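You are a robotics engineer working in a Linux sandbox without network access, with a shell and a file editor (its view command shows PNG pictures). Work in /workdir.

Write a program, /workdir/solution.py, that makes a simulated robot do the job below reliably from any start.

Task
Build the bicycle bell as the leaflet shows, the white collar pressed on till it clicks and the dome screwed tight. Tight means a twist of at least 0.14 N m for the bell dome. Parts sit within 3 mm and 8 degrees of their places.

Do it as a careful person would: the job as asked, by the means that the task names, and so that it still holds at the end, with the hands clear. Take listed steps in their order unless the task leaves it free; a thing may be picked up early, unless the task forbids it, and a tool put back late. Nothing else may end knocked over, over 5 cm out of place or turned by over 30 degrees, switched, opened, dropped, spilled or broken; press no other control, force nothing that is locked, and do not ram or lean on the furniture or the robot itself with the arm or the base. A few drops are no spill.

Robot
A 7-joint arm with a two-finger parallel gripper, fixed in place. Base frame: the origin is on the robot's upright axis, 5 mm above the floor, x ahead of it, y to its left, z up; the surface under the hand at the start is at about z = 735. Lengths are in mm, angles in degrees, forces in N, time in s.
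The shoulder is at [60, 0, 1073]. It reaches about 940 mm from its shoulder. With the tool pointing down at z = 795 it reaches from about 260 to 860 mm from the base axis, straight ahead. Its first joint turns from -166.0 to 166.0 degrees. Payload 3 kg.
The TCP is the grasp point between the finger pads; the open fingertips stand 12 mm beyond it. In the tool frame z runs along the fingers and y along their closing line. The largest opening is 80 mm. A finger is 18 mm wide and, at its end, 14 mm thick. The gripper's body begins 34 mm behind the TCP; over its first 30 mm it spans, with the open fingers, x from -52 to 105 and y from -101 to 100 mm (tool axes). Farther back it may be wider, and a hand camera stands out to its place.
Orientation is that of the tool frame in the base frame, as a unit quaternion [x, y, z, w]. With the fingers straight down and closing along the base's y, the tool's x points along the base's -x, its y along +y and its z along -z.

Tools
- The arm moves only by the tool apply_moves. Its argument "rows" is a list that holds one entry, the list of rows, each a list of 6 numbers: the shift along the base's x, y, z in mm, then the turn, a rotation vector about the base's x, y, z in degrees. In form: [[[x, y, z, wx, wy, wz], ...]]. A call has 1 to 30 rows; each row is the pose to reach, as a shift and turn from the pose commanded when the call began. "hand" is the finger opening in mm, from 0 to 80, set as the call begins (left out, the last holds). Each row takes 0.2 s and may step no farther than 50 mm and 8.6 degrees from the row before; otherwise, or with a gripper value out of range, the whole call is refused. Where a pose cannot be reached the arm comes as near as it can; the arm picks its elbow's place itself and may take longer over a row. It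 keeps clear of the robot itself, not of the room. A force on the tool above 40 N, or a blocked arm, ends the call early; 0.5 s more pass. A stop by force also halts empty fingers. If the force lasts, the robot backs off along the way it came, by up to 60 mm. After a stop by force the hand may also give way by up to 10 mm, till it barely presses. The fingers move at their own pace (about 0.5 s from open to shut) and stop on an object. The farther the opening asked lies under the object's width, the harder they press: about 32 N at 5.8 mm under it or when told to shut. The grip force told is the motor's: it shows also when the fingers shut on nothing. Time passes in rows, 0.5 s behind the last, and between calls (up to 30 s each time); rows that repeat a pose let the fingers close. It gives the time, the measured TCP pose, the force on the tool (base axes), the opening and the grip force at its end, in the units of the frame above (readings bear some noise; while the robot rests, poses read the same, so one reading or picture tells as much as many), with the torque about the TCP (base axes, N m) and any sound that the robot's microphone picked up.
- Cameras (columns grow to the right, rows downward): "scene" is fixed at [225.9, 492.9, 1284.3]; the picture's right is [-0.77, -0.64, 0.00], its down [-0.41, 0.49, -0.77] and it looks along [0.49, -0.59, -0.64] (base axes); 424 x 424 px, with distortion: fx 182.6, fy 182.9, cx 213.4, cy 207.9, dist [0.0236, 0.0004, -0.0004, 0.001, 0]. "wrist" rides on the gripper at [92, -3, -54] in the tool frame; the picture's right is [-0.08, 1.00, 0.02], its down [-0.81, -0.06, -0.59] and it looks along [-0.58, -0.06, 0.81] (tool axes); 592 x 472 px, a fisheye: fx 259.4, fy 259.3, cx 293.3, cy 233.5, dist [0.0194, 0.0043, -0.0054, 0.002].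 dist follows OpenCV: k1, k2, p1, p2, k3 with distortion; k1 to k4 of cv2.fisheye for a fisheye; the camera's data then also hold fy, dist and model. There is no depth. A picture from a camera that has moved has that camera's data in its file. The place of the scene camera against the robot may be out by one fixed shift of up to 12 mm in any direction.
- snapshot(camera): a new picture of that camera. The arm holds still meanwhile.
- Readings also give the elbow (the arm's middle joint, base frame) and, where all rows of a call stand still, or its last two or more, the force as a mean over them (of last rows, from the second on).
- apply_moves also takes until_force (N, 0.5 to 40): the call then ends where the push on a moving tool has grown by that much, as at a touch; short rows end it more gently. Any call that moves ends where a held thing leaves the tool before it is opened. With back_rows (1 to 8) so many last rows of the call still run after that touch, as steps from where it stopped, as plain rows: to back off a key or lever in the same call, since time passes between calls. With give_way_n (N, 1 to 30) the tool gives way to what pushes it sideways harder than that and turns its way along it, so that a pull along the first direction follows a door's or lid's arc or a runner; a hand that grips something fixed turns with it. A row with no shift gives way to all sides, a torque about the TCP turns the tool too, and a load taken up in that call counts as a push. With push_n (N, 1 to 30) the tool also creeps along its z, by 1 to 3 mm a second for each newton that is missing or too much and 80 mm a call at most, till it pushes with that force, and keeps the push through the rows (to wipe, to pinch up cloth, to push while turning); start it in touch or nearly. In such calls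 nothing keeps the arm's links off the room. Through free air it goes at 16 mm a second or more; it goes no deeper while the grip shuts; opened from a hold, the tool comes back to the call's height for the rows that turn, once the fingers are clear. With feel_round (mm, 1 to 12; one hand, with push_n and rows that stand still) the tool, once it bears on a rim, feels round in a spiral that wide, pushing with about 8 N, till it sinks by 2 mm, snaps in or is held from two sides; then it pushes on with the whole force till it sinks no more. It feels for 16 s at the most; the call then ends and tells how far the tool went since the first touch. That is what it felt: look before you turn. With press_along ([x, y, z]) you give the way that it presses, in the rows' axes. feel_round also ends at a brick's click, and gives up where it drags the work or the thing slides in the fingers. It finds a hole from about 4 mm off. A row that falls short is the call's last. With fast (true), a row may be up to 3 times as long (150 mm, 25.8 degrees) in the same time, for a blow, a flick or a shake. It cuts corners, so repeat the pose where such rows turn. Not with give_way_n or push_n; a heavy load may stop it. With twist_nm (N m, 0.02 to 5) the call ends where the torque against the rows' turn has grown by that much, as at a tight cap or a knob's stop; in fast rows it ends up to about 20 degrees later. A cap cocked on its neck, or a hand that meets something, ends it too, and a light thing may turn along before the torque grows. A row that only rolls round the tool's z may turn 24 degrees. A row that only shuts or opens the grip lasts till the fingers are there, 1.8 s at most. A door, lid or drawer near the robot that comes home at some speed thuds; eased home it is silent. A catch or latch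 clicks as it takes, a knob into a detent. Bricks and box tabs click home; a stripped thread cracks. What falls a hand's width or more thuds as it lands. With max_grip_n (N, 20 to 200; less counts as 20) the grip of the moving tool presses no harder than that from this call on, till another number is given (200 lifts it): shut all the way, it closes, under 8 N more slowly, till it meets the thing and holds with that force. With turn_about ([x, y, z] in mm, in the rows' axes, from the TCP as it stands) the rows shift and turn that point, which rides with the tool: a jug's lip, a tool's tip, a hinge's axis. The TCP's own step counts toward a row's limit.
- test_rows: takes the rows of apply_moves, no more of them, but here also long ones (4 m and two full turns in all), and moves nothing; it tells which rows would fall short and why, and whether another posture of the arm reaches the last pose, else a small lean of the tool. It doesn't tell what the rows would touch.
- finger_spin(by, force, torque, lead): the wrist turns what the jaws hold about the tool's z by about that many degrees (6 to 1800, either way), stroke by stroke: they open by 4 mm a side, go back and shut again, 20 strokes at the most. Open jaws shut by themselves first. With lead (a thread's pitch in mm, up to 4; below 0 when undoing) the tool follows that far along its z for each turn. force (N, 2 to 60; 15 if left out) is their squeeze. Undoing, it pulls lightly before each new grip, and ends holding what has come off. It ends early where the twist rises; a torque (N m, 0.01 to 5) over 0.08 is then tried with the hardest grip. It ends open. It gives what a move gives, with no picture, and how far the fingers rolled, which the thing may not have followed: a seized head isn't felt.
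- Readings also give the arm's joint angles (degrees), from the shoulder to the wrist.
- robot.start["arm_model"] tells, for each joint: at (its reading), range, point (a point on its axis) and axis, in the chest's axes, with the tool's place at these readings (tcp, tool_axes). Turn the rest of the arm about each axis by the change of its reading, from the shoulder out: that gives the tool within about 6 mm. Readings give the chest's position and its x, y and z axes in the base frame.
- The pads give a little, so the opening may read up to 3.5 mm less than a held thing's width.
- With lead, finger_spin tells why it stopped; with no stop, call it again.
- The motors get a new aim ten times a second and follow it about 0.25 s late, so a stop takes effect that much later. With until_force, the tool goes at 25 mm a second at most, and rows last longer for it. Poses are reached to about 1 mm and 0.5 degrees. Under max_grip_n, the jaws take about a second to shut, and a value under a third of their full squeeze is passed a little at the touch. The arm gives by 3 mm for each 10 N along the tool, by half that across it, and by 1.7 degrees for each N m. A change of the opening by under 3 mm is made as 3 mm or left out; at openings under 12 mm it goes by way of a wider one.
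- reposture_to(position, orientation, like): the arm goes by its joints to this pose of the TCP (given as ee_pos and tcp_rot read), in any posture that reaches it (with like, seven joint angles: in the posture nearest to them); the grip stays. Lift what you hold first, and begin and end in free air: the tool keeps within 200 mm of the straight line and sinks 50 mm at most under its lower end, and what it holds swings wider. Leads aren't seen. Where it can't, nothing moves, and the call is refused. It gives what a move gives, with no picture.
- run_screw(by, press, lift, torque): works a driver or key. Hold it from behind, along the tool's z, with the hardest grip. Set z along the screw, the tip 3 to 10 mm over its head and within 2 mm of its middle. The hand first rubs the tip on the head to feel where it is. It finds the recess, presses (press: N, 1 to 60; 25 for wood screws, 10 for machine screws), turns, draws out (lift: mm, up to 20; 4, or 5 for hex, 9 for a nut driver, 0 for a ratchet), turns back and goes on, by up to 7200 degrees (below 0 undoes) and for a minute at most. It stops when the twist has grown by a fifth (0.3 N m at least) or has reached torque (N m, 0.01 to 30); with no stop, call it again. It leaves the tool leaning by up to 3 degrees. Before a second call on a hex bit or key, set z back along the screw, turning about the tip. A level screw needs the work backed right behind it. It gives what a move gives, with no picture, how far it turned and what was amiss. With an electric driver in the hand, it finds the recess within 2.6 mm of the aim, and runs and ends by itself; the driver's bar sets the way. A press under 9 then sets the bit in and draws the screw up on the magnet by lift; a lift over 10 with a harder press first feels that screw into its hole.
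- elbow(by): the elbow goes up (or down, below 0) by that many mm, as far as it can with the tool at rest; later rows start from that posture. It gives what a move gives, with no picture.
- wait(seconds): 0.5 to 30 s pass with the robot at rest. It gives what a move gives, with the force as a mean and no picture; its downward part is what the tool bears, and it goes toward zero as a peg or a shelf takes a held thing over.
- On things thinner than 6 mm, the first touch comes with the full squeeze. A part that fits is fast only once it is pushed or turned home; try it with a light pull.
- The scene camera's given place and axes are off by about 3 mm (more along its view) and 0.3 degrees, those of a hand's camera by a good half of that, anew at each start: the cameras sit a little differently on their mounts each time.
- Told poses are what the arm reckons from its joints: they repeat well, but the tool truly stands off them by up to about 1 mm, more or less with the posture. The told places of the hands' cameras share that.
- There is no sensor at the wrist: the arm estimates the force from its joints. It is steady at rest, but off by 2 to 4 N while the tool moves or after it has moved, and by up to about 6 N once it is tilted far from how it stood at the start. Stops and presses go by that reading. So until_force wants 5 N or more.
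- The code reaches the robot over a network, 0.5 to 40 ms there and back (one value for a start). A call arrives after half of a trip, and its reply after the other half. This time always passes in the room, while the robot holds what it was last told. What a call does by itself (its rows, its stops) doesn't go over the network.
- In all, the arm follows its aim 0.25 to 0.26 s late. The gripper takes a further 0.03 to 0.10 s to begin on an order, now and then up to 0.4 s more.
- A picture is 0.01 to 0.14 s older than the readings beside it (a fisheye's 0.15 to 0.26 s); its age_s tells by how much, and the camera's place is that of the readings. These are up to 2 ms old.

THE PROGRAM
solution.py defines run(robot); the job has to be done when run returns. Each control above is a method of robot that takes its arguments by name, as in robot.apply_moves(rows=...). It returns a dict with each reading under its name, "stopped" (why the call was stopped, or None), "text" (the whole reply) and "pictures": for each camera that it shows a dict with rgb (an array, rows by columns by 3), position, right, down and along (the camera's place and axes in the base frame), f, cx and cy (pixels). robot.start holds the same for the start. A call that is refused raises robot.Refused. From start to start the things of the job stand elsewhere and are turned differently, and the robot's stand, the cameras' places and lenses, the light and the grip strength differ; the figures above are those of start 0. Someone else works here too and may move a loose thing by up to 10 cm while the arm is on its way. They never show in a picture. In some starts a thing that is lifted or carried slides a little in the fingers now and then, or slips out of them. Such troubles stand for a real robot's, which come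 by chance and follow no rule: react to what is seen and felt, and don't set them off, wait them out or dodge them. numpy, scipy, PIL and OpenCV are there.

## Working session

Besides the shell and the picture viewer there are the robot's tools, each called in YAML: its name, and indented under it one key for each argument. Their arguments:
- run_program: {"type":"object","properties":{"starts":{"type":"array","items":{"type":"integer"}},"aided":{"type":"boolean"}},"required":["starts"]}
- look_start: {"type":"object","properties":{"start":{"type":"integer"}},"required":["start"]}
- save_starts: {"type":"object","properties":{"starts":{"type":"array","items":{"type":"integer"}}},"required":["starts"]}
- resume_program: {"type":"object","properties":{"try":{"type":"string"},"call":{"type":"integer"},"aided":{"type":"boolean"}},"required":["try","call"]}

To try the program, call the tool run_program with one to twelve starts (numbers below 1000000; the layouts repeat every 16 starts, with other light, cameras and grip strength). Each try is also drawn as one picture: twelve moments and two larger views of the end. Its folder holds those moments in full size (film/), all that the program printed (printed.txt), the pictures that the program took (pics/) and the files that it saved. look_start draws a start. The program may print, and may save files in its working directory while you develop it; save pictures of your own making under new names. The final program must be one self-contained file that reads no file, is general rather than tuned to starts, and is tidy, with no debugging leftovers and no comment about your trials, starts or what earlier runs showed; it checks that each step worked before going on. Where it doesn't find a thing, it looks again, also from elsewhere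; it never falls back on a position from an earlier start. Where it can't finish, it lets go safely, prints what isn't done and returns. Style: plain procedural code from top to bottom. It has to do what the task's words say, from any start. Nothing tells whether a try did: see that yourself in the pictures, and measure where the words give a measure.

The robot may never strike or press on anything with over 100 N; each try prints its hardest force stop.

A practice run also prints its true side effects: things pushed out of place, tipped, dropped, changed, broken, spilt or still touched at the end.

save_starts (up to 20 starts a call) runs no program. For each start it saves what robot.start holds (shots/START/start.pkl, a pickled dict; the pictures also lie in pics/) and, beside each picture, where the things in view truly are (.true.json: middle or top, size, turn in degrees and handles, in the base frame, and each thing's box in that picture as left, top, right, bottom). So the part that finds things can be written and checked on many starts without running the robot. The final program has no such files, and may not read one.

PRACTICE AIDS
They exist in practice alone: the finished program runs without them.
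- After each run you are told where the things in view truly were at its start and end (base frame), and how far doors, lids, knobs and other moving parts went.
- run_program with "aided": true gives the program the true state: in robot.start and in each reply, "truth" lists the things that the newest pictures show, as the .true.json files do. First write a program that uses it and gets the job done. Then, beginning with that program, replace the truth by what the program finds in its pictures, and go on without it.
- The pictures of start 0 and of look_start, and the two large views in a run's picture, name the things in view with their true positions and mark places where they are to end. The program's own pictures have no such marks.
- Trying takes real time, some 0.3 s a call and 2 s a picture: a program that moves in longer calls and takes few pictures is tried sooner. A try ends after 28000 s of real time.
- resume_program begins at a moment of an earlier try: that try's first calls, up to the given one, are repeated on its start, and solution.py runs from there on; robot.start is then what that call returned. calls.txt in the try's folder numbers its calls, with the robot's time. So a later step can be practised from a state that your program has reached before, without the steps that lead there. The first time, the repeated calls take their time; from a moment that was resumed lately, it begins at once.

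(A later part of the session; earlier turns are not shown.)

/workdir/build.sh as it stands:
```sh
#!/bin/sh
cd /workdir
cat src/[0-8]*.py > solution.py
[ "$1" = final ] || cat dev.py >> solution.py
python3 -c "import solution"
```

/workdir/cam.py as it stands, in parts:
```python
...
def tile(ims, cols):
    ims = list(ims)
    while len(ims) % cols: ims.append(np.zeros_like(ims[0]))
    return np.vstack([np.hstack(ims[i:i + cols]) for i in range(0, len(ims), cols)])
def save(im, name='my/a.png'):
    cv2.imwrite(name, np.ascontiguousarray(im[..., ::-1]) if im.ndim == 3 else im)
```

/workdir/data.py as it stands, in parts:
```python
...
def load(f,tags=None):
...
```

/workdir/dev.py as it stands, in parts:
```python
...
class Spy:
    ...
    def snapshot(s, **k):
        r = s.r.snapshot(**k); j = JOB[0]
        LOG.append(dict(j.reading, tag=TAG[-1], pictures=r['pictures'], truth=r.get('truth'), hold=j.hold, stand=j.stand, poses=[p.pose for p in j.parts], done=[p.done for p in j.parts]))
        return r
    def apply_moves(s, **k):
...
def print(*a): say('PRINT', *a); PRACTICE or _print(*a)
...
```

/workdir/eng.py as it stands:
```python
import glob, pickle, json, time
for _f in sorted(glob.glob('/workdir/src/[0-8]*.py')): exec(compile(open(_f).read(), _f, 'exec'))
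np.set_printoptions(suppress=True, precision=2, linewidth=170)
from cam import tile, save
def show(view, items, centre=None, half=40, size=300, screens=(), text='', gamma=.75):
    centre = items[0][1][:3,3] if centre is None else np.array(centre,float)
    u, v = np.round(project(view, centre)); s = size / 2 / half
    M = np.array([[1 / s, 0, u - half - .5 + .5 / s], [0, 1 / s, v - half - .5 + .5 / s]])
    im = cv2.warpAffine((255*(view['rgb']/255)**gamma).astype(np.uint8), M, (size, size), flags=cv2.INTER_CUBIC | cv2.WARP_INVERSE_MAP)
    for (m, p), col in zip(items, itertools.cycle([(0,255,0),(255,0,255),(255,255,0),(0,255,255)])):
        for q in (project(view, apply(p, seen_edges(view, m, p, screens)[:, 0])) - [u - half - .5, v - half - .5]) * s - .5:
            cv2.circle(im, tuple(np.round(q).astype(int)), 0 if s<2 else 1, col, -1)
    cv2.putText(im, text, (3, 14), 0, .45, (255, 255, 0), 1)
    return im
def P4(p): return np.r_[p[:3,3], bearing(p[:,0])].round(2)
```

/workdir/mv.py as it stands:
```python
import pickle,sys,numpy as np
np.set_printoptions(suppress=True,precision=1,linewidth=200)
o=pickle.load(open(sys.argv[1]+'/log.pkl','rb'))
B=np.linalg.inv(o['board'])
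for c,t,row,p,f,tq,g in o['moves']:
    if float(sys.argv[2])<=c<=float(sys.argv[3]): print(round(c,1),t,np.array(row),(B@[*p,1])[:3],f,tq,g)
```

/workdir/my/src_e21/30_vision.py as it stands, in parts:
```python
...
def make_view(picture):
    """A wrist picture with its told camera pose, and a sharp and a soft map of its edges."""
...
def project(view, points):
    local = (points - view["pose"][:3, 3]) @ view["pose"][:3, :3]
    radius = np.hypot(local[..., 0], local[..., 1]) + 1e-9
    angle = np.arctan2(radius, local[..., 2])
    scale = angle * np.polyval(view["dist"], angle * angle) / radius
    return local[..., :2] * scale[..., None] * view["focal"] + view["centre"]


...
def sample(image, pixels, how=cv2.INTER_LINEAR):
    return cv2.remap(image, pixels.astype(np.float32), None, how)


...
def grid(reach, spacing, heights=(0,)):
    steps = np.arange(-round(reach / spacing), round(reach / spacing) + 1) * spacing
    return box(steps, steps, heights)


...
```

run_program:
  starts: [100,101,102,103,104,105,106,107,108,109,110,111]

```text
start 100: the program ran to its end; ended at 987 s after 680 calls; force stops 0; side effects: none; picture: runs/039_start100/film.png
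truly, at the start (base frame, mm): thumb lever middle [640.0, 322.0, 771.0], turned 19.0 degrees; striker arm middle [749.0, 318.0, 774.0], turned 129.0 degrees; bell dome middle [739.0, -23.0, 768.0], turned 51.0 degrees; folded blue t-shirt middle [600.0, -311.0, 797.0], turned -92.0 degrees; folded blue t-shirt middle [601.0, -310.0, 776.0], turned -91.0 degrees; folded blue t-shirt middle [605.0, -318.0, 755.0], turned -94.0 degrees
truly, at the end (base frame, mm): thumb lever middle [691.0, 170.0, 825.0], turned -90.0 degrees; bell dome middle [702.0, 152.0, 835.0], turned 57.0 degrees; bell stand middle [702.0, 152.0, 800.0], turned -92.0 degrees; bell kit board middle [692.0, 153.0, 769.0], turned -93.0 degrees; bell leaflet middle [933.0, 190.0, 878.0], turned -93.0 degrees
dome: tight at 0.24 N m
The bell is built.

start 101: the program ran to its end; ended at 1546 s after 969 calls; force stops 0; side effects: none; picture: runs/039_start101/film.png
truly, at the start (base frame, mm): thumb lever middle [425.0, 595.0, 757.0], turned -90.0 degrees; gear wheel middle [538.0, 627.0, 755.0], turned -31.0 degrees; striker arm middle [494.0, 672.0, 760.0], turned 163.0 degrees; bell dome middle [697.0, 420.0, 754.0], turned -159.0 degrees; bell stand middle [583.0, 524.0, 786.0], turned -45.0 degrees
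truly, at the end (base frame, mm): thumb lever middle [564.0, 528.0, 811.0], turned -46.0 degrees; bell dome middle [584.0, 524.0, 821.0], turned -121.0 degrees; bell stand middle [584.0, 524.0, 786.0], turned -46.0 degrees; bell kit board middle [576.0, 517.0, 754.0], turned -46.0 degrees; bell leaflet middle [743.0, 682.0, 863.0], turned -45.0 degrees
striker arm: it left the fingers
striker arm: it isn't where it was a moment ago
striker arm: it had to be slid into the open
striker arm: it had to be slid into the open
striker arm: it has to be put down and taken another way
dome: tight at 0.33 N m
The bell is built.

start 102: the program ran to its end; ended at 988 s after 681 calls; force stops 0; side effects: none; picture: runs/039_start102/film.png
truly, at the start (base frame, mm): thumb lever middle [574.0, 458.0, 756.0], turned 116.0 degrees; striker arm middle [692.0, 497.0, 759.0], turned -178.0 degrees; striker ring middle [644.0, 207.0, 754.0], turned 90.0 degrees; striker ring middle [655.0, 152.0, 754.0], turned 83.0 degrees; bell dome middle [805.0, 139.0, 754.0], turned -148.0 degrees; folded blue t-shirt middle [701.0, -149.0, 782.0], turned -78.0 degrees; folded blue t-shirt middle [702.0, -148.0, 761.0], turned -77.0 degrees; folded blue t-shirt middle [707.0, -155.0, 740.0], turned -80.0 degrees
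truly, at the end (base frame, mm): thumb lever middle [671.0, 340.0, 810.0], turned -78.0 degrees; bell dome middle [686.0, 325.0, 821.0], turned -132.0 degrees; bell stand middle [686.0, 325.0, 786.0], turned -79.0 degrees; bell kit board middle [676.0, 323.0, 754.0], turned -78.0 degrees; bell leaflet middle [900.0, 413.0, 863.0], turned -79.0 degrees
dome: tight at 0.57 N m
The bell is built.

start 103: the program ran to its end; ended at 1204 s after 805 calls; force stops 0; side effects: none; picture: runs/039_start103/film.png
truly, at the start (base frame, mm): thumb lever middle [715.0, 302.0, 773.0], turned -140.0 degrees; gear wheel middle [811.0, 236.0, 771.0], turned -105.0 degrees; striker arm middle [817.0, 299.0, 776.0], turned 80.0 degrees; bell dome middle [740.0, -68.0, 771.0], turned -165.0 degrees; folded blue t-shirt middle [637.0, -322.0, 799.0], turned -95.0 degrees; folded blue t-shirt middle [638.0, -322.0, 778.0], turned -94.0 degrees
truly, at the end (base frame, mm): thumb lever middle [752.0, 155.0, 827.0], turned -97.0 degrees; bell dome middle [762.0, 136.0, 838.0], turned 125.0 degrees; bell stand middle [762.0, 136.0, 803.0], turned -95.0 degrees; bell kit board middle [752.0, 137.0, 771.0], turned -95.0 degrees; bell leaflet middle [985.0, 114.0, 880.0], turned -95.0 degrees
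truly, parts that move: bicycle bell lever turns from 0 (shut) to 35 (open) degrees: -0 at the start, -0 to -0 on the way, -0 at the end
lever: it left the fingers
left ring: it left the fingers
dome: tight at 0.42 N m
The bell is built.

start 104: the program ran to its end; ended at 1052 s after 740 calls; force stops 0; side effects: none; picture: runs/039_start104/film.png
truly, at the start (base frame, mm): thumb lever middle [425.0, 560.0, 764.0], turned 39.0 degrees; gear wheel middle [537.0, 580.0, 762.0], turned -49.0 degrees; striker arm middle [493.0, 625.0, 767.0], turned 54.0 degrees; bell dome middle [695.0, 348.0, 761.0], turned -15.0 degrees
truly, at the end (base frame, mm): thumb lever middle [561.0, 482.0, 818.0], turned -48.0 degrees; bell dome middle [582.0, 477.0, 828.0], turned -60.0 degrees; bell stand middle [582.0, 477.0, 793.0], turned -46.0 degrees; bell kit board middle [574.0, 470.0, 762.0], turned -46.0 degrees; bell leaflet middle [780.0, 603.0, 871.0], turned -47.0 degrees
dome: it left the fingers
dome: tight at 0.53 N m
The bell is built.

start 105: the program ran to its end; ended at 1048 s after 745 calls; force stops 1, the hardest at 40 N; side effects: none; picture: runs/039_start105/film.png
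truly, at the start (base frame, mm): thumb lever middle [336.0, 609.0, 773.0], turned -87.0 degrees; gear wheel middle [446.0, 647.0, 771.0], turned 152.0 degrees; striker arm middle [399.0, 689.0, 776.0], turned -152.0 degrees; bell dome middle [624.0, 411.0, 770.0], turned 141.0 degrees; bell stand middle [497.0, 547.0, 803.0], turned -42.0 degrees
truly, at the end (base frame, mm): thumb lever middle [477.0, 550.0, 827.0], turned -41.0 degrees; bell dome middle [498.0, 547.0, 837.0], turned -137.0 degrees; bell stand middle [498.0, 547.0, 803.0], turned -42.0 degrees; bell kit board middle [491.0, 540.0, 771.0], turned -42.0 degrees; bell leaflet middle [639.0, 727.0, 880.0], turned -42.0 degrees
collar: stopped in row 1: the force on the tool passed its limit at 40 N (the readings are from after the stop); the commanded pose is now the measured one
dome: tight at 0.28 N m
The bell is built.

start 106: the program ran to its end; ended at 1070 s after 741 calls; force stops 0; side effects: none; picture: runs/039_start106/film.png
truly, at the start (base frame, mm): thumb lever middle [732.0, 195.0, 762.0], turned 85.0 degrees; gear wheel middle [813.0, 140.0, 760.0], turned 66.0 degrees; striker arm middle [827.0, 201.0, 765.0], turned 27.0 degrees; striker ring middle [664.0, -44.0, 760.0], turned -119.0 degrees; striker ring middle [652.0, -99.0, 760.0], turned -83.0 degrees; bell dome middle [767.0, -113.0, 759.0], turned 138.0 degrees
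truly, at the end (base frame, mm): thumb lever middle [744.0, 66.0, 816.0], turned -101.0 degrees; bell dome middle [751.0, 46.0, 826.0], turned 160.0 degrees; bell stand middle [751.0, 46.0, 791.0], turned -103.0 degrees; bell kit board middle [741.0, 48.0, 760.0], turned -103.0 degrees; bell leaflet middle [970.0, -3.0, 869.0], turned -103.0 degrees
dome: tight at 0.39 N m
The bell is built.

start 107: the program ran to its end; ended at 1001 s after 713 calls; force stops 0; side effects: none; picture: runs/039_start107/film.png
truly, at the start (base frame, mm): thumb lever middle [532.0, 466.0, 772.0], turned -122.0 degrees; gear wheel middle [644.0, 434.0, 770.0], turned -78.0 degrees; striker arm middle [631.0, 495.0, 775.0], turned -107.0 degrees; bell dome middle [732.0, 149.0, 770.0], turned -141.0 degrees; bell stand middle [629.0, 322.0, 802.0], turned -77.0 degrees; bell kit board middle [619.0, 320.0, 770.0], turned -77.0 degrees
truly, at the end (base frame, mm): thumb lever middle [615.0, 336.0, 826.0], turned -76.0 degrees; bell dome middle [630.0, 321.0, 837.0], turned -174.0 degrees; bell stand middle [630.0, 321.0, 802.0], turned -77.0 degrees; bell kit board middle [619.0, 320.0, 770.0], turned -77.0 degrees; bell leaflet middle [866.0, 314.0, 879.0], turned -76.0 degrees
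dome: tight at 0.53 N m
The bell is built.

start 108: the program ran to its end; ended at 957 s after 675 calls; force stops 0; side effects: none; picture: runs/039_start108/film.png
truly, at the start (base frame, mm): thumb lever middle [493.0, 501.0, 762.0], turned -19.0 degrees; gear wheel middle [599.0, 516.0, 760.0], turned -54.0 degrees; striker arm middle [564.0, 568.0, 765.0], turned -19.0 degrees; bell dome middle [807.0, 253.0, 759.0], turned -120.0 degrees
truly, at the end (base frame, mm): thumb lever middle [603.0, 415.0, 816.0], turned -59.0 degrees; bell dome middle [623.0, 406.0, 826.0], turned -102.0 degrees; bell stand middle [623.0, 406.0, 791.0], turned -57.0 degrees; bell kit board middle [615.0, 400.0, 759.0], turned -57.0 degrees; bell leaflet middle [811.0, 529.0, 868.0], turned -57.0 degrees
truly, parts that move: bicycle bell lever turns from 0 (shut) to 35 (open) degrees: -0 at the start, -0 to -0 on the way, -0 at the end
dome: tight at 0.46 N m
The bell is built.

start 109: the program ran to its end; ended at 935 s after 648 calls; force stops 0; side effects: none; picture: runs/039_start109/film.png
truly, at the start (base frame, mm): thumb lever middle [651.0, 317.0, 761.0], turned -77.0 degrees; gear wheel middle [745.0, 265.0, 759.0], turned -108.0 degrees; striker arm middle [747.0, 328.0, 764.0], turned -57.0 degrees; bell dome middle [758.0, 4.0, 758.0], turned 96.0 degrees; folded blue t-shirt middle [606.0, -303.0, 787.0], turned -92.0 degrees; folded blue t-shirt middle [608.0, -303.0, 766.0], turned -91.0 degrees
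truly, at the end (base frame, mm): thumb lever middle [691.0, 179.0, 815.0], turned -92.0 degrees; bell dome middle [702.0, 161.0, 825.0], turned 109.0 degrees; bell stand middle [702.0, 161.0, 790.0], turned -92.0 degrees; bell kit board middle [692.0, 162.0, 759.0], turned -92.0 degrees; bell leaflet middle [930.0, 145.0, 868.0], turned -91.0 degrees
dome: tight at 0.35 N m
The bell is built.

start 110: the program ran to its end; ended at 1015 s after 691 calls; force stops 0; side effects: none; picture: runs/039_start110/film.png
truly, at the start (base frame, mm): thumb lever middle [584.0, 485.0, 769.0], turned 79.0 degrees; gear wheel middle [702.0, 451.0, 767.0], turned -89.0 degrees; striker arm middle [694.0, 513.0, 772.0], turned -6.0 degrees; bell dome middle [751.0, 195.0, 766.0], turned -81.0 degrees; folded blue t-shirt middle [653.0, -133.0, 795.0], turned -83.0 degrees
truly, at the end (base frame, mm): thumb lever middle [662.0, 357.0, 823.0], turned -83.0 degrees; bell dome middle [675.0, 341.0, 833.0], turned -69.0 degrees; bell stand middle [675.0, 341.0, 799.0], turned -83.0 degrees; bell kit board middle [665.0, 340.0, 767.0], turned -83.0 degrees; bell leaflet middle [898.0, 369.0, 876.0], turned -83.0 degrees
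dome: tight at 0.43 N m
The bell is built.

start 111: the program ran to its end; ended at 991 s after 683 calls; force stops 0; side effects: none; picture: runs/039_start111/film.png
truly, at the start (base frame, mm): thumb lever middle [619.0, 403.0, 771.0], turned -34.0 degrees; gear wheel middle [722.0, 376.0, 769.0], turned -98.0 degrees; striker arm middle [716.0, 439.0, 774.0], turned -94.0 degrees; striker ring middle [640.0, 154.0, 769.0], turned -88.0 degrees; striker ring middle [646.0, 99.0, 769.0], turned -100.0 degrees; retaining collar middle [744.0, 173.0, 770.0], turned 6.0 degrees; bell dome middle [750.0, 103.0, 768.0], turned 146.0 degrees; folded blue t-shirt middle [661.0, -206.0, 797.0], turned -84.0 degrees; folded blue t-shirt middle [663.0, -205.0, 776.0], turned -83.0 degrees; folded blue t-shirt middle [667.0, -212.0, 755.0], turned -85.0 degrees; bell stand middle [693.0, 268.0, 800.0], turned -84.0 degrees
truly, at the end (base frame, mm): thumb lever middle [681.0, 284.0, 825.0], turned -85.0 degrees; bell dome middle [694.0, 268.0, 835.0], turned 147.0 degrees; bell stand middle [694.0, 268.0, 800.0], turned -84.0 degrees; bell kit board middle [684.0, 267.0, 769.0], turned -84.0 degrees; bell leaflet middle [916.0, 297.0, 878.0], turned -84.0 degrees
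dome: tight at 0.40 N m
The bell is built.
```

```bash
cd /workdir && cp solution.py my/solution_run039.py; ls runs/039_start105 runs/039_start105/pics | head -20; ls runs/039_start105/pics | wc -l; cat $(ls runs/039_start105/pics/*.json | sed -n 20p); sed -n 1,5p runs/039_start105/calls.txt; cat runs/039_start105/printed.txt
```

```text
runs/039_start105:
calls.txt
film
film.png
pics
printed.txt
solution.py

runs/039_start105/pics:
000_scene.json
000_scene.png
000_wrist.json
000_wrist.png
002_wrist.json
002_wrist.png
006_wrist.json
006_wrist.png
009_wrist.json
009_wrist.png
013_wrist.json
144
{"position": [404.8, 567.0, 855.4], "right": [-0.893, 0.4496, 0.02], "down": [0.3643, 0.6963, 0.6184], "along": [0.2641, 0.5595, -0.7856], "f": 256.3, "cx": 313.8, "cy": 243.4, "fy": 256.2, "dist": [0.0284, 0.0007, -0.0044, 0.0013], "model": "fisheye", "age_s": 0.221}1 1.5 s wait
2 1.5 s snapshot
3 4.5 s apply_moves
4 6.1 s wait
5 6.1 s snapshot
collar: stopped in row 1: the force on the tool passed its limit at 40 N (the readings are from after the stop); the commanded pose is now the measured one
dome: tight at 0.28 N m
The bell is built.
```

```bash
cd /workdir && export OMP_NUM_THREADS=1 && cat > t72.py <<'E'
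from eng import *
import sys
from PIL import Image
run=sys.argv[1]; ST=eval(sys.argv[2]); ims=[]
for s,(x,y,z) in ST.items():
    c=np.array([x,y,z+27.]); best=None
    for f in sorted(glob.glob(f'runs/{run}_start{s}/pics/*_wrist.json'),key=lambda f:int(f.split('/')[-1].split('_')[0])):
        p=json.load(open(f))
        if np.linalg.norm(c-p['position'])>140: continue
        p['rgb']=np.array(Image.open(f[:-4]+'png').convert('RGB')); v=make_view(p)
        g=sample(v['rgb'],project(v,(c+grid(15,3))[None]))[0]; green=((g[:,1]>g[:,0]*1.25)&(g[:,1]>g[:,2]*1.05)).mean()
        if green<.1: best=v,f
    ims.append(show(best[0],[],centre=c,half=100,size=360,text='%d %s'%(s,best[1].split('/')[-1][:4])))
save(tile(ims,4))
E
python3 t72.py 039 "{100:(702,152,800),101:(584,524,786),102:(686,325,786),103:(762,136,803),104:(582,477,793),105:(498,547,803),106:(751,46,791),107:(630,321,802),108:(623,406,791),109:(702,161,790),110:(675,341,799),111:(694,268,800)}"; ls runs/039_start105/pics/*wrist.png | xargs -n1 basename | cut -d_ -f1 | tr '\n' ' '
```

```text
000 002 006 009 013 018 022 027 032 038 045 056 071 075 100 104 109 115 120 135 150 153 158 164 169 182 217 221 225 231 237 254 278 281 285 288 292 298 303 317 331 334 338 344 349 364 369 374 385 425 428 432 465 468 471 474 479 484 489 494 508 521 525 528 531 601 604 680 683 776 779 
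```

View /workdir/my/a.png

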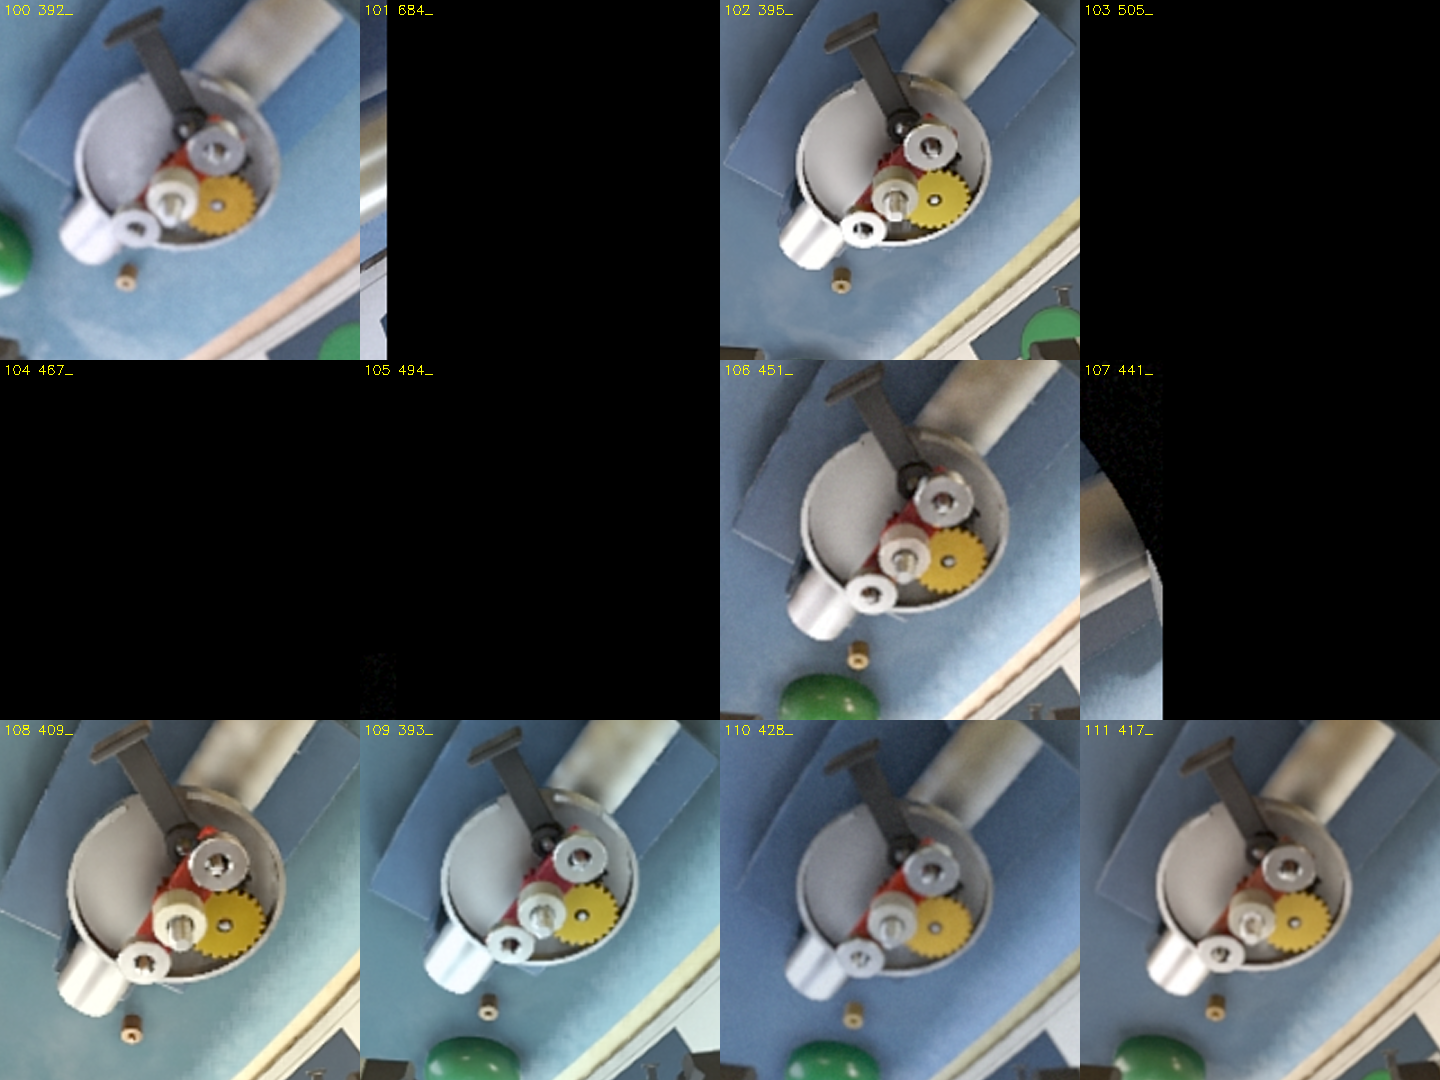

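```bash
cd /workdir && export OMP_NUM_THREADS=1 && sed -i "s/if green<.1: best/if green<.1 and np.linalg.norm(project(v,c)-v['centre'])<70: best/" t72.py && python3 t72.py 039 "{101:(584,524,786),103:(762,136,803),104:(582,477,793),105:(498,547,803),107:(630,321,802)}"; sed -n 365,470p runs/039_start105/calls.txt | awk '{printf "%s:%s%s ",$1,$2,($4=="apply_moves"?"":$4)}'
```

```text
365:542.2 366:543.1 367:544.0 368:544.9 369:545.8 370:546.7 371:547.6 372:548.5 373:549.4 374:550.3 375:551.5 376:552.8 377:554.1 378:556.0 379:557.5wait 380:557.5snapshot 381:562.9 382:564.4wait 383:564.4snapshot 384:567.7 385:569.2wait 386:569.2snapshot 387:573.6 388:574.7 389:576.5 390:577.8 391:579.1 392:580.4 393:581.3 394:582.2 395:583.1 396:584.0 397:584.9 398:585.8 399:586.7 400:587.6 401:588.5 402:589.4 403:590.3 404:591.2 405:592.1 406:593.1 407:594.0 408:594.9 409:595.8 410:596.7 411:597.6 412:598.5 413:599.4 414:600.5 415:601.6 416:603.5 417:605.0wait 418:605.0snapshot 419:610.2 420:611.7wait 421:611.7snapshot 422:617.8 423:619.3wait 424:619.3snapshot 425:624.5 426:626.0wait 427:626.0snapshot 428:630.7 429:632.2 430:633.7wait 431:633.7snapshot 432:635.3 433:638.2 434:639.7 435:641.2wait 436:641.2snapshot 437:642.9 438:644.4 439:645.9 440:647.4wait 441:647.4snapshot 442:656.5 443:658.0 444:659.5 445:661.0wait 446:661.0snapshot 447:663.1 448:664.5 449:665.8 450:667.1 451:668.0 452:668.9 453:669.8 454:672.1 455:673.2 456:674.9 457:678.6 458:680.1wait 459:680.1snapshot 460:682.5 461:683.4 462:684.3 463:685.2 464:686.1 465:687.0 466:687.9 467:688.8 468:690.1 469:691.4 470:693.5 
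```

View /workdir/my/a.png

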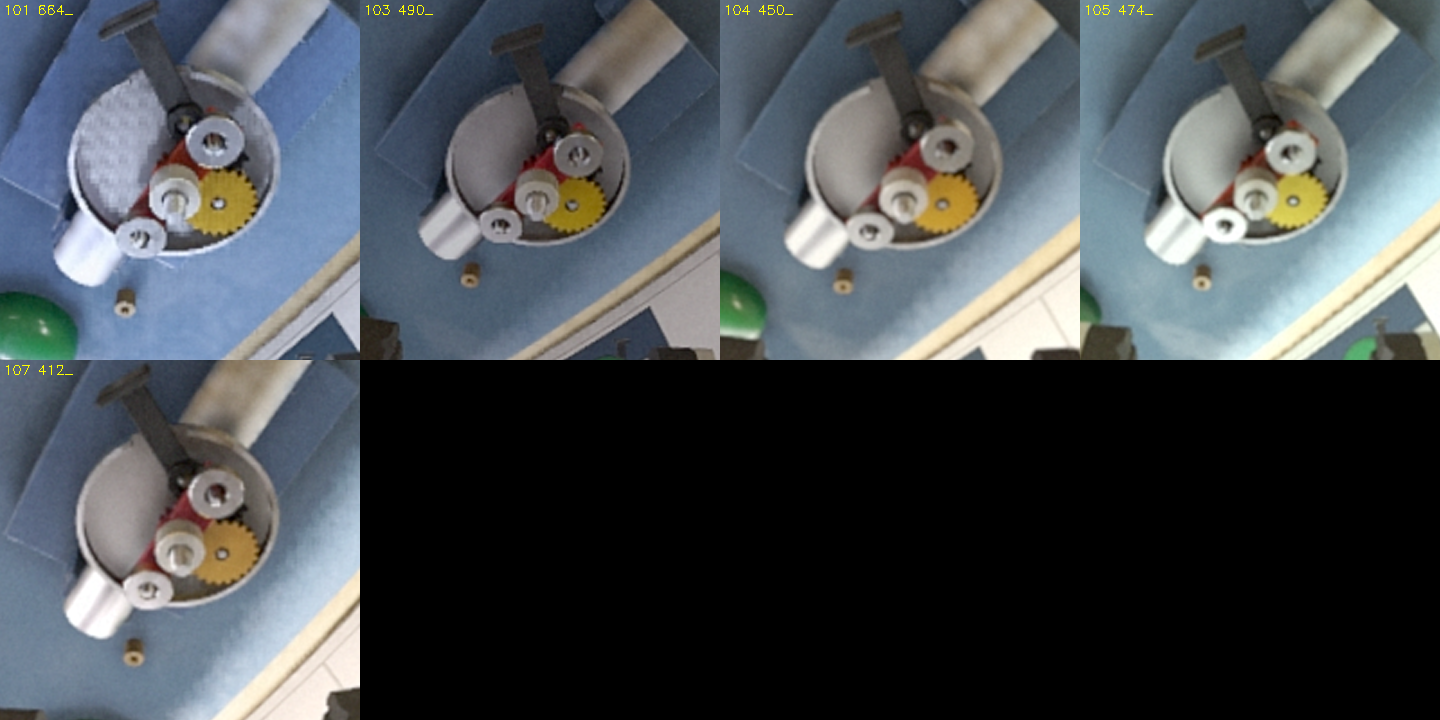

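```bash
cd /workdir && ./build.sh && grep -l -E "(STOPPED|FORCE).*place collar" runs/0[23]*/log.txt | xargs grep -E "(STOPPED.*force|FORCE).*place collar" | cut -c1-190
```

```text
(no output)
```

run_program:
  starts: [105]
  aided: true

```text
start 105: the program ran to its end; ended at 1202 s after 816 calls; force stops 0; side effects: none; picture: runs/040_start105/film.png
truly, at the start (base frame, mm): thumb lever middle [336.0, 609.0, 773.0], turned -87.0 degrees; gear wheel middle [446.0, 647.0, 771.0], turned 152.0 degrees; striker arm middle [399.0, 689.0, 776.0], turned -152.0 degrees; bell dome middle [624.0, 411.0, 770.0], turned 141.0 degrees; bell stand middle [497.0, 547.0, 803.0], turned -42.0 degrees
truly, at the end (base frame, mm): thumb lever middle [477.0, 550.0, 827.0], turned -42.0 degrees; bell dome middle [498.0, 547.0, 837.0], turned 156.0 degrees; bell stand middle [498.0, 547.0, 803.0], turned -42.0 degrees; bell kit board middle [491.0, 539.0, 771.0], turned -42.0 degrees; bell leaflet middle [639.0, 727.0, 880.0], turned -42.0 degrees
lever: it left the fingers
lever: it has to be put down and taken another way
dome: tight at 0.32 N m
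The bell is built.
```

```bash
cd /workdir && export OMP_NUM_THREADS=1; sed -n 325,380p runs/039_start105/calls.txt | awk '{printf "%s:%s%s ",$1,$2,($4=="apply_moves"?"":$4)}'; echo; grep -E "collar" runs/040_start105/log.txt | cut -c1-200; t=$(grep -m1 "seat collar" runs/040_start105/log.txt | awk '{print int($1)}'); python3 mv.py runs/040_start105 $((t-24)) $((t-9)); cp solution.py my/dev_solution.py; cat src/[0-8]*.py > solution.py; cat >> solution.py <<'E'
def run(robot):
    def p(r): print(r['clock'], r['ee_pos'], r['force'], r['wrist_torque'], r['grip_width'], r['grasp_force'], r['stopped'], r.get('heard'))
    p(robot.start); r=robot.snapshot(camera='wrist'); print([(t['name'],t['centre'],t['tilt']) for t in r['truth']])
    for i in range(2): p(robot.apply_moves(rows=[[[0]*6]*3],hand=17,max_grip_n=30))
    robot.snapshot(camera='wrist')
E
```

```text
325:493.8wait 326:493.9snapshot 327:496.3 328:501.4 329:502.9 330:504.5wait 331:504.5snapshot 332:506.4 333:507.8 334:508.6 335:509.6 336:511.7 337:512.8 338:514.5 339:516.4 340:517.9wait 341:517.9snapshot 342:520.3 343:521.6 344:522.5 345:523.4 346:524.3 347:525.2 348:526.1 349:527.1 350:528.0 351:528.9 352:529.8 353:530.7 354:531.6 355:532.5 356:533.4 357:534.9 358:535.8 359:536.7 360:537.6 361:538.5 362:539.4 363:540.4 364:541.3 365:542.2 366:543.1 367:544.0 368:544.9 369:545.8 370:546.7 371:547.6 372:548.5 373:549.4 374:550.3 375:551.5 376:552.8 377:554.1 378:556.0 379:557.5wait 380:557.5snapshot 
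 617.8 inspect collar 0.92 [99.3, 51.0, 10.1, 42.5, 0.0] #57 [([98.0, 50.6, 13.8], 90, 0)]
 675.0 seat collar 0.78 [0.88 0.  ] #61 [([-2.2, 10.4, 76.8], 98, 0)]
 708.5 HEARD snap press collar [-4.8, -5.5, 20.8]
651.7 place collar [-0.  -0.  -1.1  0.   0.   0. ] [-0.7 10.5 98.2] [-2.9, 0.2, -0.5] [0.0, -0.34, 0.13] 11.1
652.6 place collar [-0.  -0.  -1.1  0.   0.   0. ] [-0.9 10.6 97.5] [-0.6, 0.2, -0.5] [0.01, -0.1, 0.11] 11.1
653.5 place collar [-0.  -0.  -1.1  0.   0.   0. ] [-0.4 10.7 96.5] [0.4, 1.0, -1.2] [-0.02, -0.03, 0.12] 11.1
654.4 place collar [-0.  -0.  -0.6  0.   0.   0. ] [-0.7 10.7 95.5] [0.9, 0.6, -1.5] [0.1, 0.07, -0.02] 11.1
655.3 place collar [-0.  -0.  -1.1  0.   0.   0. ] [-0.4 10.7 94.3] [-0.4, 0.9, -1.3] [-0.06, -0.07, 0.17] 11.1
656.2 place collar [-0.  -0.  -1.1  0.   0.   0. ] [-0.6 10.7 93.5] [-0.9, 0.3, -0.5] [-0.06, -0.16, 0.23] 11.1
657.1 place collar [-0.  -0.  -1.1  0.   0.   0. ] [-0.5 10.7 92.5] [-1.6, 0.8, 0.9] [-0.06, -0.17, 0.15] 11.1
658.0 place collar [-0.  -0.  -1.1  0.   0.   0. ] [-0.5 10.8 91.4] [-2.2, -0.1, 0.0] [0.09, -0.18, 0.14] 11.1
658.9 place collar [-0.  -0.  -1.1  0.   0.   0. ] [-0.8 10.7 90.3] [-0.4, -0.6, -0.8] [0.2, -0.14, 0.17] 11.1
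659.8 place collar [-0.  -0.  -1.1  0.   0.   0. ] [-0.6 10.7 89.5] [-1.2, -1.4, -0.2] [0.38, -0.16, 0.1] 11.1
660.7 place collar [-0.  -0.  -1.1  0.   0.   0. ] [-0.4 10.7 88.1] [-1.4, -2.1, 1.0] [0.38, -0.13, 0.14] 11.1
661.6 place collar [-0.  -0.  -1.1  0.   0.   0. ] [-0.7 10.7 86.9] [-0.9, -1.0, 0.2] [0.27, -0.16, 0.1] 11.1
662.5 place collar [-0.  -0.  -1.1  0.   0.   0. ] [-0.4 10.7 86.2] [-1.6, 0.2, 2.0] [0.09, -0.29, 0.05] 11.1
663.6 place collar [0. 0. 0. 0. 0. 0.] [-0.4 10.7 85.8] [-1.2, -0.5, -0.1] [0.12, -0.25, 0.05] 17.1
665.0 seat_error collar [ 0.   0.  30.9  0.   0.   0. ] [ -0.5  10.6 116.8] [-0.2, -0.4, -0.8] [0.22, 0.03, -0.04] 17.1
```

resume_program:
  try: "039_start105"
  call: 374
  aided: true

```text
start 105: the program ran to its end; ended at 553 s after 4 calls; force stops 1, the hardest at 40 N; side effects: none; picture: runs/041_start105/film.png
truly, at the start (base frame, mm): thumb lever middle [336.0, 609.0, 773.0], turned -87.0 degrees; gear wheel middle [446.0, 647.0, 771.0], turned 152.0 degrees; striker arm middle [399.0, 689.0, 776.0], turned -152.0 degrees; bell dome middle [624.0, 411.0, 770.0], turned 141.0 degrees; bell stand middle [497.0, 547.0, 803.0], turned -42.0 degrees
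truly, at the end (base frame, mm): thumb lever middle [477.0, 550.0, 827.0], turned -41.0 degrees; gear wheel middle [507.0, 558.0, 824.0], turned 138.0 degrees; striker arm middle [497.0, 547.0, 829.0], turned 136.0 degrees; striker ring middle [509.0, 537.0, 833.0], turned -30.0 degrees; striker ring middle [486.0, 557.0, 833.0], turned -64.0 degrees; retaining collar middle [497.0, 547.0, 836.0], turned 61.0 degrees; bell dome middle [624.0, 411.0, 770.0], turned 141.0 degrees; bell stand middle [497.0, 547.0, 803.0], turned -42.0 degrees; bell kit board middle [491.0, 539.0, 771.0], turned -42.0 degrees; bell leaflet middle [639.0, 727.0, 880.0], turned -42.0 degrees
550.3 [498.3, 546.4, 847.3] [-2.2, -1.7, 3.7] [0.13, -0.05, 0.25] 10.9 23.8 None None
[('thumb lever', [477.0, 550.0, 827.0], 0), ('gear wheel', [507.0, 558.0, 824.0], 0), ('striker arm', [497.0, 547.0, 829.0], 0), ('striker ring', [509.0, 537.0, 833.0], 0), ('striker ring', [486.0, 557.0, 833.0], 0), ('retaining collar', [497.0, 547.0, 836.0], 1), ('bell dome', [624.0, 411.0, 770.0], 0), ('bell stand', [497.0, 547.0, 803.0], 0), ('bell kit board', [491.0, 539.0, 771.0], 0), ('bell leaflet', [639.0, 727.0, 880.0], 0)]
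552.1 [498.1, 546.2, 847.4] [-2.0, 0.7, -1.0] [0.0, -0.11, 0.2] 16.9 0.1 None None
553.2 [498.1, 546.2, 847.4] [-2.1, 0.7, -0.9] [0.01, -0.11, 0.23] 16.9 0.1 None None
```

```bash
cd /workdir && sed -n 255,325p runs/039_start105/calls.txt | awk '{printf "%s:%s%s ",$1,$2,($4=="apply_moves"?"":$4)}'; cat runs/041_start105/calls.txt | tail -6; cat > solution.py <<'E'
def run(robot):
    def p(r): print(r['clock'], r['ee_pos'], r['force'], r['wrist_torque'], r['grip_width'], r['grasp_force'], r['stopped'], r.get('heard'))
    p(robot.start); p(robot.wait(seconds=0.5))
E
```

```text
255:386.5 256:389.4 257:390.9 258:392.4wait 259:392.4snapshot 260:394.6 261:399.7 262:401.2 263:402.8wait 264:402.8snapshot 265:404.7 266:406.0 267:407.3 268:408.6 269:409.9 270:410.9 271:411.8 272:413.9 273:415.0 274:416.7 275:418.6 276:420.1wait 277:420.1snapshot 278:422.4 279:423.3 280:424.2 281:425.1 282:426.1 283:427.0 284:427.9 285:428.8 286:429.9 287:431.2 288:433.1 289:434.6wait 290:434.6snapshot 291:439.7 292:441.2wait 293:441.2snapshot 294:446.0 295:447.5 296:449.0wait 297:449.0snapshot 298:450.6 299:453.5 300:455.0 301:456.5wait 302:456.5snapshot 303:459.0 304:464.1 305:465.6 306:467.1wait 307:467.1snapshot 308:469.1 309:470.4 310:471.7 311:473.0 312:474.4 313:475.3 314:476.2 315:477.1 316:478.7 317:480.4 318:483.4 319:484.9 320:486.4wait 321:486.4snapshot 322:487.9 323:490.8 324:492.3 325:493.8wait 373 549.4 s apply_moves
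374 550.3 s apply_moves
375 550.3 s snapshot
376 552.1 s apply_moves
377 553.2 s apply_moves
378 553.2 s snapshot
```

resume_program:
  try: "039_start105"
  call: 357
  aided: true

```text
start 105: the program ran to its end; ended at 536 s after 1 calls; force stops 1, the hardest at 40 N; side effects: ringer collar is still touched; picture: runs/042_start105/film.png
truly, at the start (base frame, mm): thumb lever middle [336.0, 609.0, 773.0], turned -87.0 degrees; gear wheel middle [446.0, 647.0, 771.0], turned 152.0 degrees; striker arm middle [399.0, 689.0, 776.0], turned -152.0 degrees; bell dome middle [624.0, 411.0, 770.0], turned 141.0 degrees; bell stand middle [497.0, 547.0, 803.0], turned -42.0 degrees
truly, at the end (base frame, mm): thumb lever middle [477.0, 550.0, 827.0], turned -41.0 degrees; gear wheel middle [507.0, 558.0, 824.0], turned 138.0 degrees; striker arm middle [497.0, 547.0, 829.0], turned 136.0 degrees; striker ring middle [509.0, 537.0, 833.0], turned -30.0 degrees; striker ring middle [486.0, 557.0, 833.0], turned -64.0 degrees; retaining collar middle [497.0, 548.0, 850.0], turned 61.0 degrees; bell dome middle [624.0, 411.0, 770.0], turned 141.0 degrees; bell stand middle [497.0, 547.0, 803.0], turned -42.0 degrees; bell kit board middle [491.0, 539.0, 771.0], turned -42.0 degrees; bell leaflet middle [639.0, 727.0, 880.0], turned -42.0 degrees
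534.9 [497.8, 546.8, 861.5] [-1.5, -0.5, -1.9] [0.21, -0.18, 0.17] 10.9 23.2 None None
535.9 [497.8, 546.9, 861.5] [-1.4, -0.4, -1.9] [0.2, -0.19, 0.13] 10.9 23.9 None None
```

resume_program:
  try: "039_start105"
  call: 375
  aided: true

```text
start 105: the program ran to its end; ended at 552 s after 1 calls; force stops 0; side effects: ringer collar is still touched; picture: runs/043_start105/film.png
truly, at the start (base frame, mm): thumb lever middle [336.0, 609.0, 773.0], turned -87.0 degrees; gear wheel middle [446.0, 647.0, 771.0], turned 152.0 degrees; striker arm middle [399.0, 689.0, 776.0], turned -152.0 degrees; bell dome middle [624.0, 411.0, 770.0], turned 141.0 degrees; bell stand middle [497.0, 547.0, 803.0], turned -42.0 degrees
truly, at the end (base frame, mm): thumb lever middle [477.0, 550.0, 827.0], turned -41.0 degrees; gear wheel middle [507.0, 558.0, 824.0], turned 138.0 degrees; striker arm middle [497.0, 547.0, 829.0], turned 136.0 degrees; striker ring middle [509.0, 537.0, 833.0], turned -30.0 degrees; striker ring middle [486.0, 557.0, 833.0], turned -64.0 degrees; retaining collar middle [497.0, 547.0, 836.0], turned 61.0 degrees; bell dome middle [624.0, 411.0, 770.0], turned 141.0 degrees; bell stand middle [497.0, 547.0, 803.0], turned -42.0 degrees; bell kit board middle [491.0, 539.0, 771.0], turned -42.0 degrees; bell leaflet middle [639.0, 727.0, 880.0], turned -42.0 degrees
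551.5 [498.2, 546.3, 847.4] [-1.4, -0.3, -1.8] [0.16, -0.07, 0.26] 10.9 23.8 None None
552.5 [498.3, 546.4, 847.4] [-1.3, -0.1, -2.1] [0.13, -0.05, 0.24] 10.9 23.9 None None
```

```bash
cd /workdir && cat > solution.py <<'E'
def run(robot):
    def p(r): print(r['clock'], r['ee_pos'], r['tcp_rot'], r['force'], r['wrist_torque'], r['grip_width'], r['grasp_force'], r['stopped'], r.get('heard'))
    p(robot.start); r=robot.snapshot(camera='wrist'); print([(t['name'],t['centre'],t['tilt']) for t in r['truth'] if 'collar' in t['name']])
    for i in range(4):
        p(robot.apply_moves(rows=[[[0]*6]*7],hand=0,max_grip_n=30)); robot.snapshot(camera='wrist')
        p(robot.apply_moves(rows=[[[0]*6]*3],hand=21,max_grip_n=30))
E
grep -A3 "inspect collar" runs/040_start105/log.txt; grep -h -E "(STOPPED.*force|FORCE).*(pick|place)" runs/03[3-8]*/log.txt | cut -c1-170
```

```text
 617.8 inspect collar 0.92 [99.3, 51.0, 10.1, 42.5, 0.0] #57 [([98.0, 50.6, 13.8], 90, 0)]
 617.8  plan_pick [99.3, 51.0, 22.7] head 172 lean 0 ((0, 3.5, 1, 12, 2.9), 21) 
 628.3  pregrasp 0.83 [0.5 0.  0. ]
 640.6  grip 11.1 [0.2, -0.0, 12.8, -50.3, 179.6]
 205.5 STOPPED stopped in row 1: the force on the tool passed its limit at 40 N (the  place gear at [0.7, 25.0, 79.9]
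```

resume_program:
  try: "039_start105"
  call: 315
  aided: true

```text
start 105: the program ran to its end; ended at 492 s after 13 calls; force stops 1, the hardest at 40 N; side effects: none; picture: runs/044_start105/film.png
truly, at the start (base frame, mm): thumb lever middle [336.0, 609.0, 773.0], turned -87.0 degrees; gear wheel middle [446.0, 647.0, 771.0], turned 152.0 degrees; striker arm middle [399.0, 689.0, 776.0], turned -152.0 degrees; bell dome middle [624.0, 411.0, 770.0], turned 141.0 degrees; bell stand middle [497.0, 547.0, 803.0], turned -42.0 degrees
truly, at the end (base frame, mm): thumb lever middle [476.0, 550.0, 827.0], turned -41.0 degrees; gear wheel middle [507.0, 557.0, 824.0], turned 138.0 degrees; retaining collar middle [599.0, 510.0, 773.0], turned 48.0 degrees; bell dome middle [624.0, 411.0, 770.0], turned 141.0 degrees; bell stand middle [497.0, 547.0, 803.0], turned -42.0 degrees; bell kit board middle [491.0, 539.0, 771.0], turned -42.0 degrees; bell leaflet middle [639.0, 727.0, 880.0], turned -42.0 degrees; folded blue t-shirt middle [790.0, 173.0, 799.0], turned -42.0 degrees; folded blue t-shirt middle [790.0, 175.0, 778.0], turned -41.0 degrees; folded blue t-shirt middle [798.0, 173.0, 757.0], turned -43.0 degrees
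477.1 [599.8, 509.0, 784.3] [0.906, -0.423, 0.0, 0.0] [-0.1, -0.4, 2.5] [0.09, 0.06, -0.02] 11.1 18.4 stopped in row 1: the force on the tool passed its limit at 40 N (the readings are from after the stop); the commanded pose is now the measured one None
[('retaining collar', [599.0, 510.0, 775.0], 0)]
479.6 [599.5, 508.7, 782.5] [0.906, -0.423, 0.0, 0.0] [-0.8, 0.5, -1.3] [0.1, 0.02, 0.01] 11.1 24.9 None None
481.0 [599.5, 508.7, 782.5] [0.906, -0.423, 0.0, 0.0] [-0.8, 0.6, -1.3] [0.11, 0.03, -0.01] 21.0 0.0 None None
483.1 [599.5, 508.7, 782.5] [0.906, -0.423, 0.0, 0.0] [-0.8, 0.6, -1.3] [0.09, 0.01, -0.02] 11.1 24.0 None None
484.4 [599.5, 508.7, 782.5] [0.906, -0.423, 0.0, 0.0] [-0.8, 0.6, -1.4] [0.13, 0.03, 0.01] 21.0 0.1 None None
486.7 [599.5, 508.7, 782.5] [0.906, -0.423, 0.0, 0.0] [-0.8, 0.7, -1.3] [0.09, 0.01, 0.0] 11.1 24.9 None None
488.0 [599.5, 508.7, 782.5] [0.906, -0.423, 0.0, 0.0] [-0.8, 0.6, -1.2] [0.08, 0.01, -0.02] 21.0 0.0 None None
490.3 [599.5, 508.7, 782.5] [0.906, -0.423, 0.0, 0.0] [-0.7, 0.7, -1.3] [0.09, 0.03, -0.02] 11.1 24.5 None None
491.7 [599.5, 508.7, 782.5] [0.906, -0.423, 0.0, 0.0] [-0.8, 0.7, -1.2] [0.09, 0.03, -0.01] 21.0 0.0 None None
```

```bash
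cd /workdir && ./build.sh final && cmp solution.py my/solution_run039.py && echo same
```

```text
same
```

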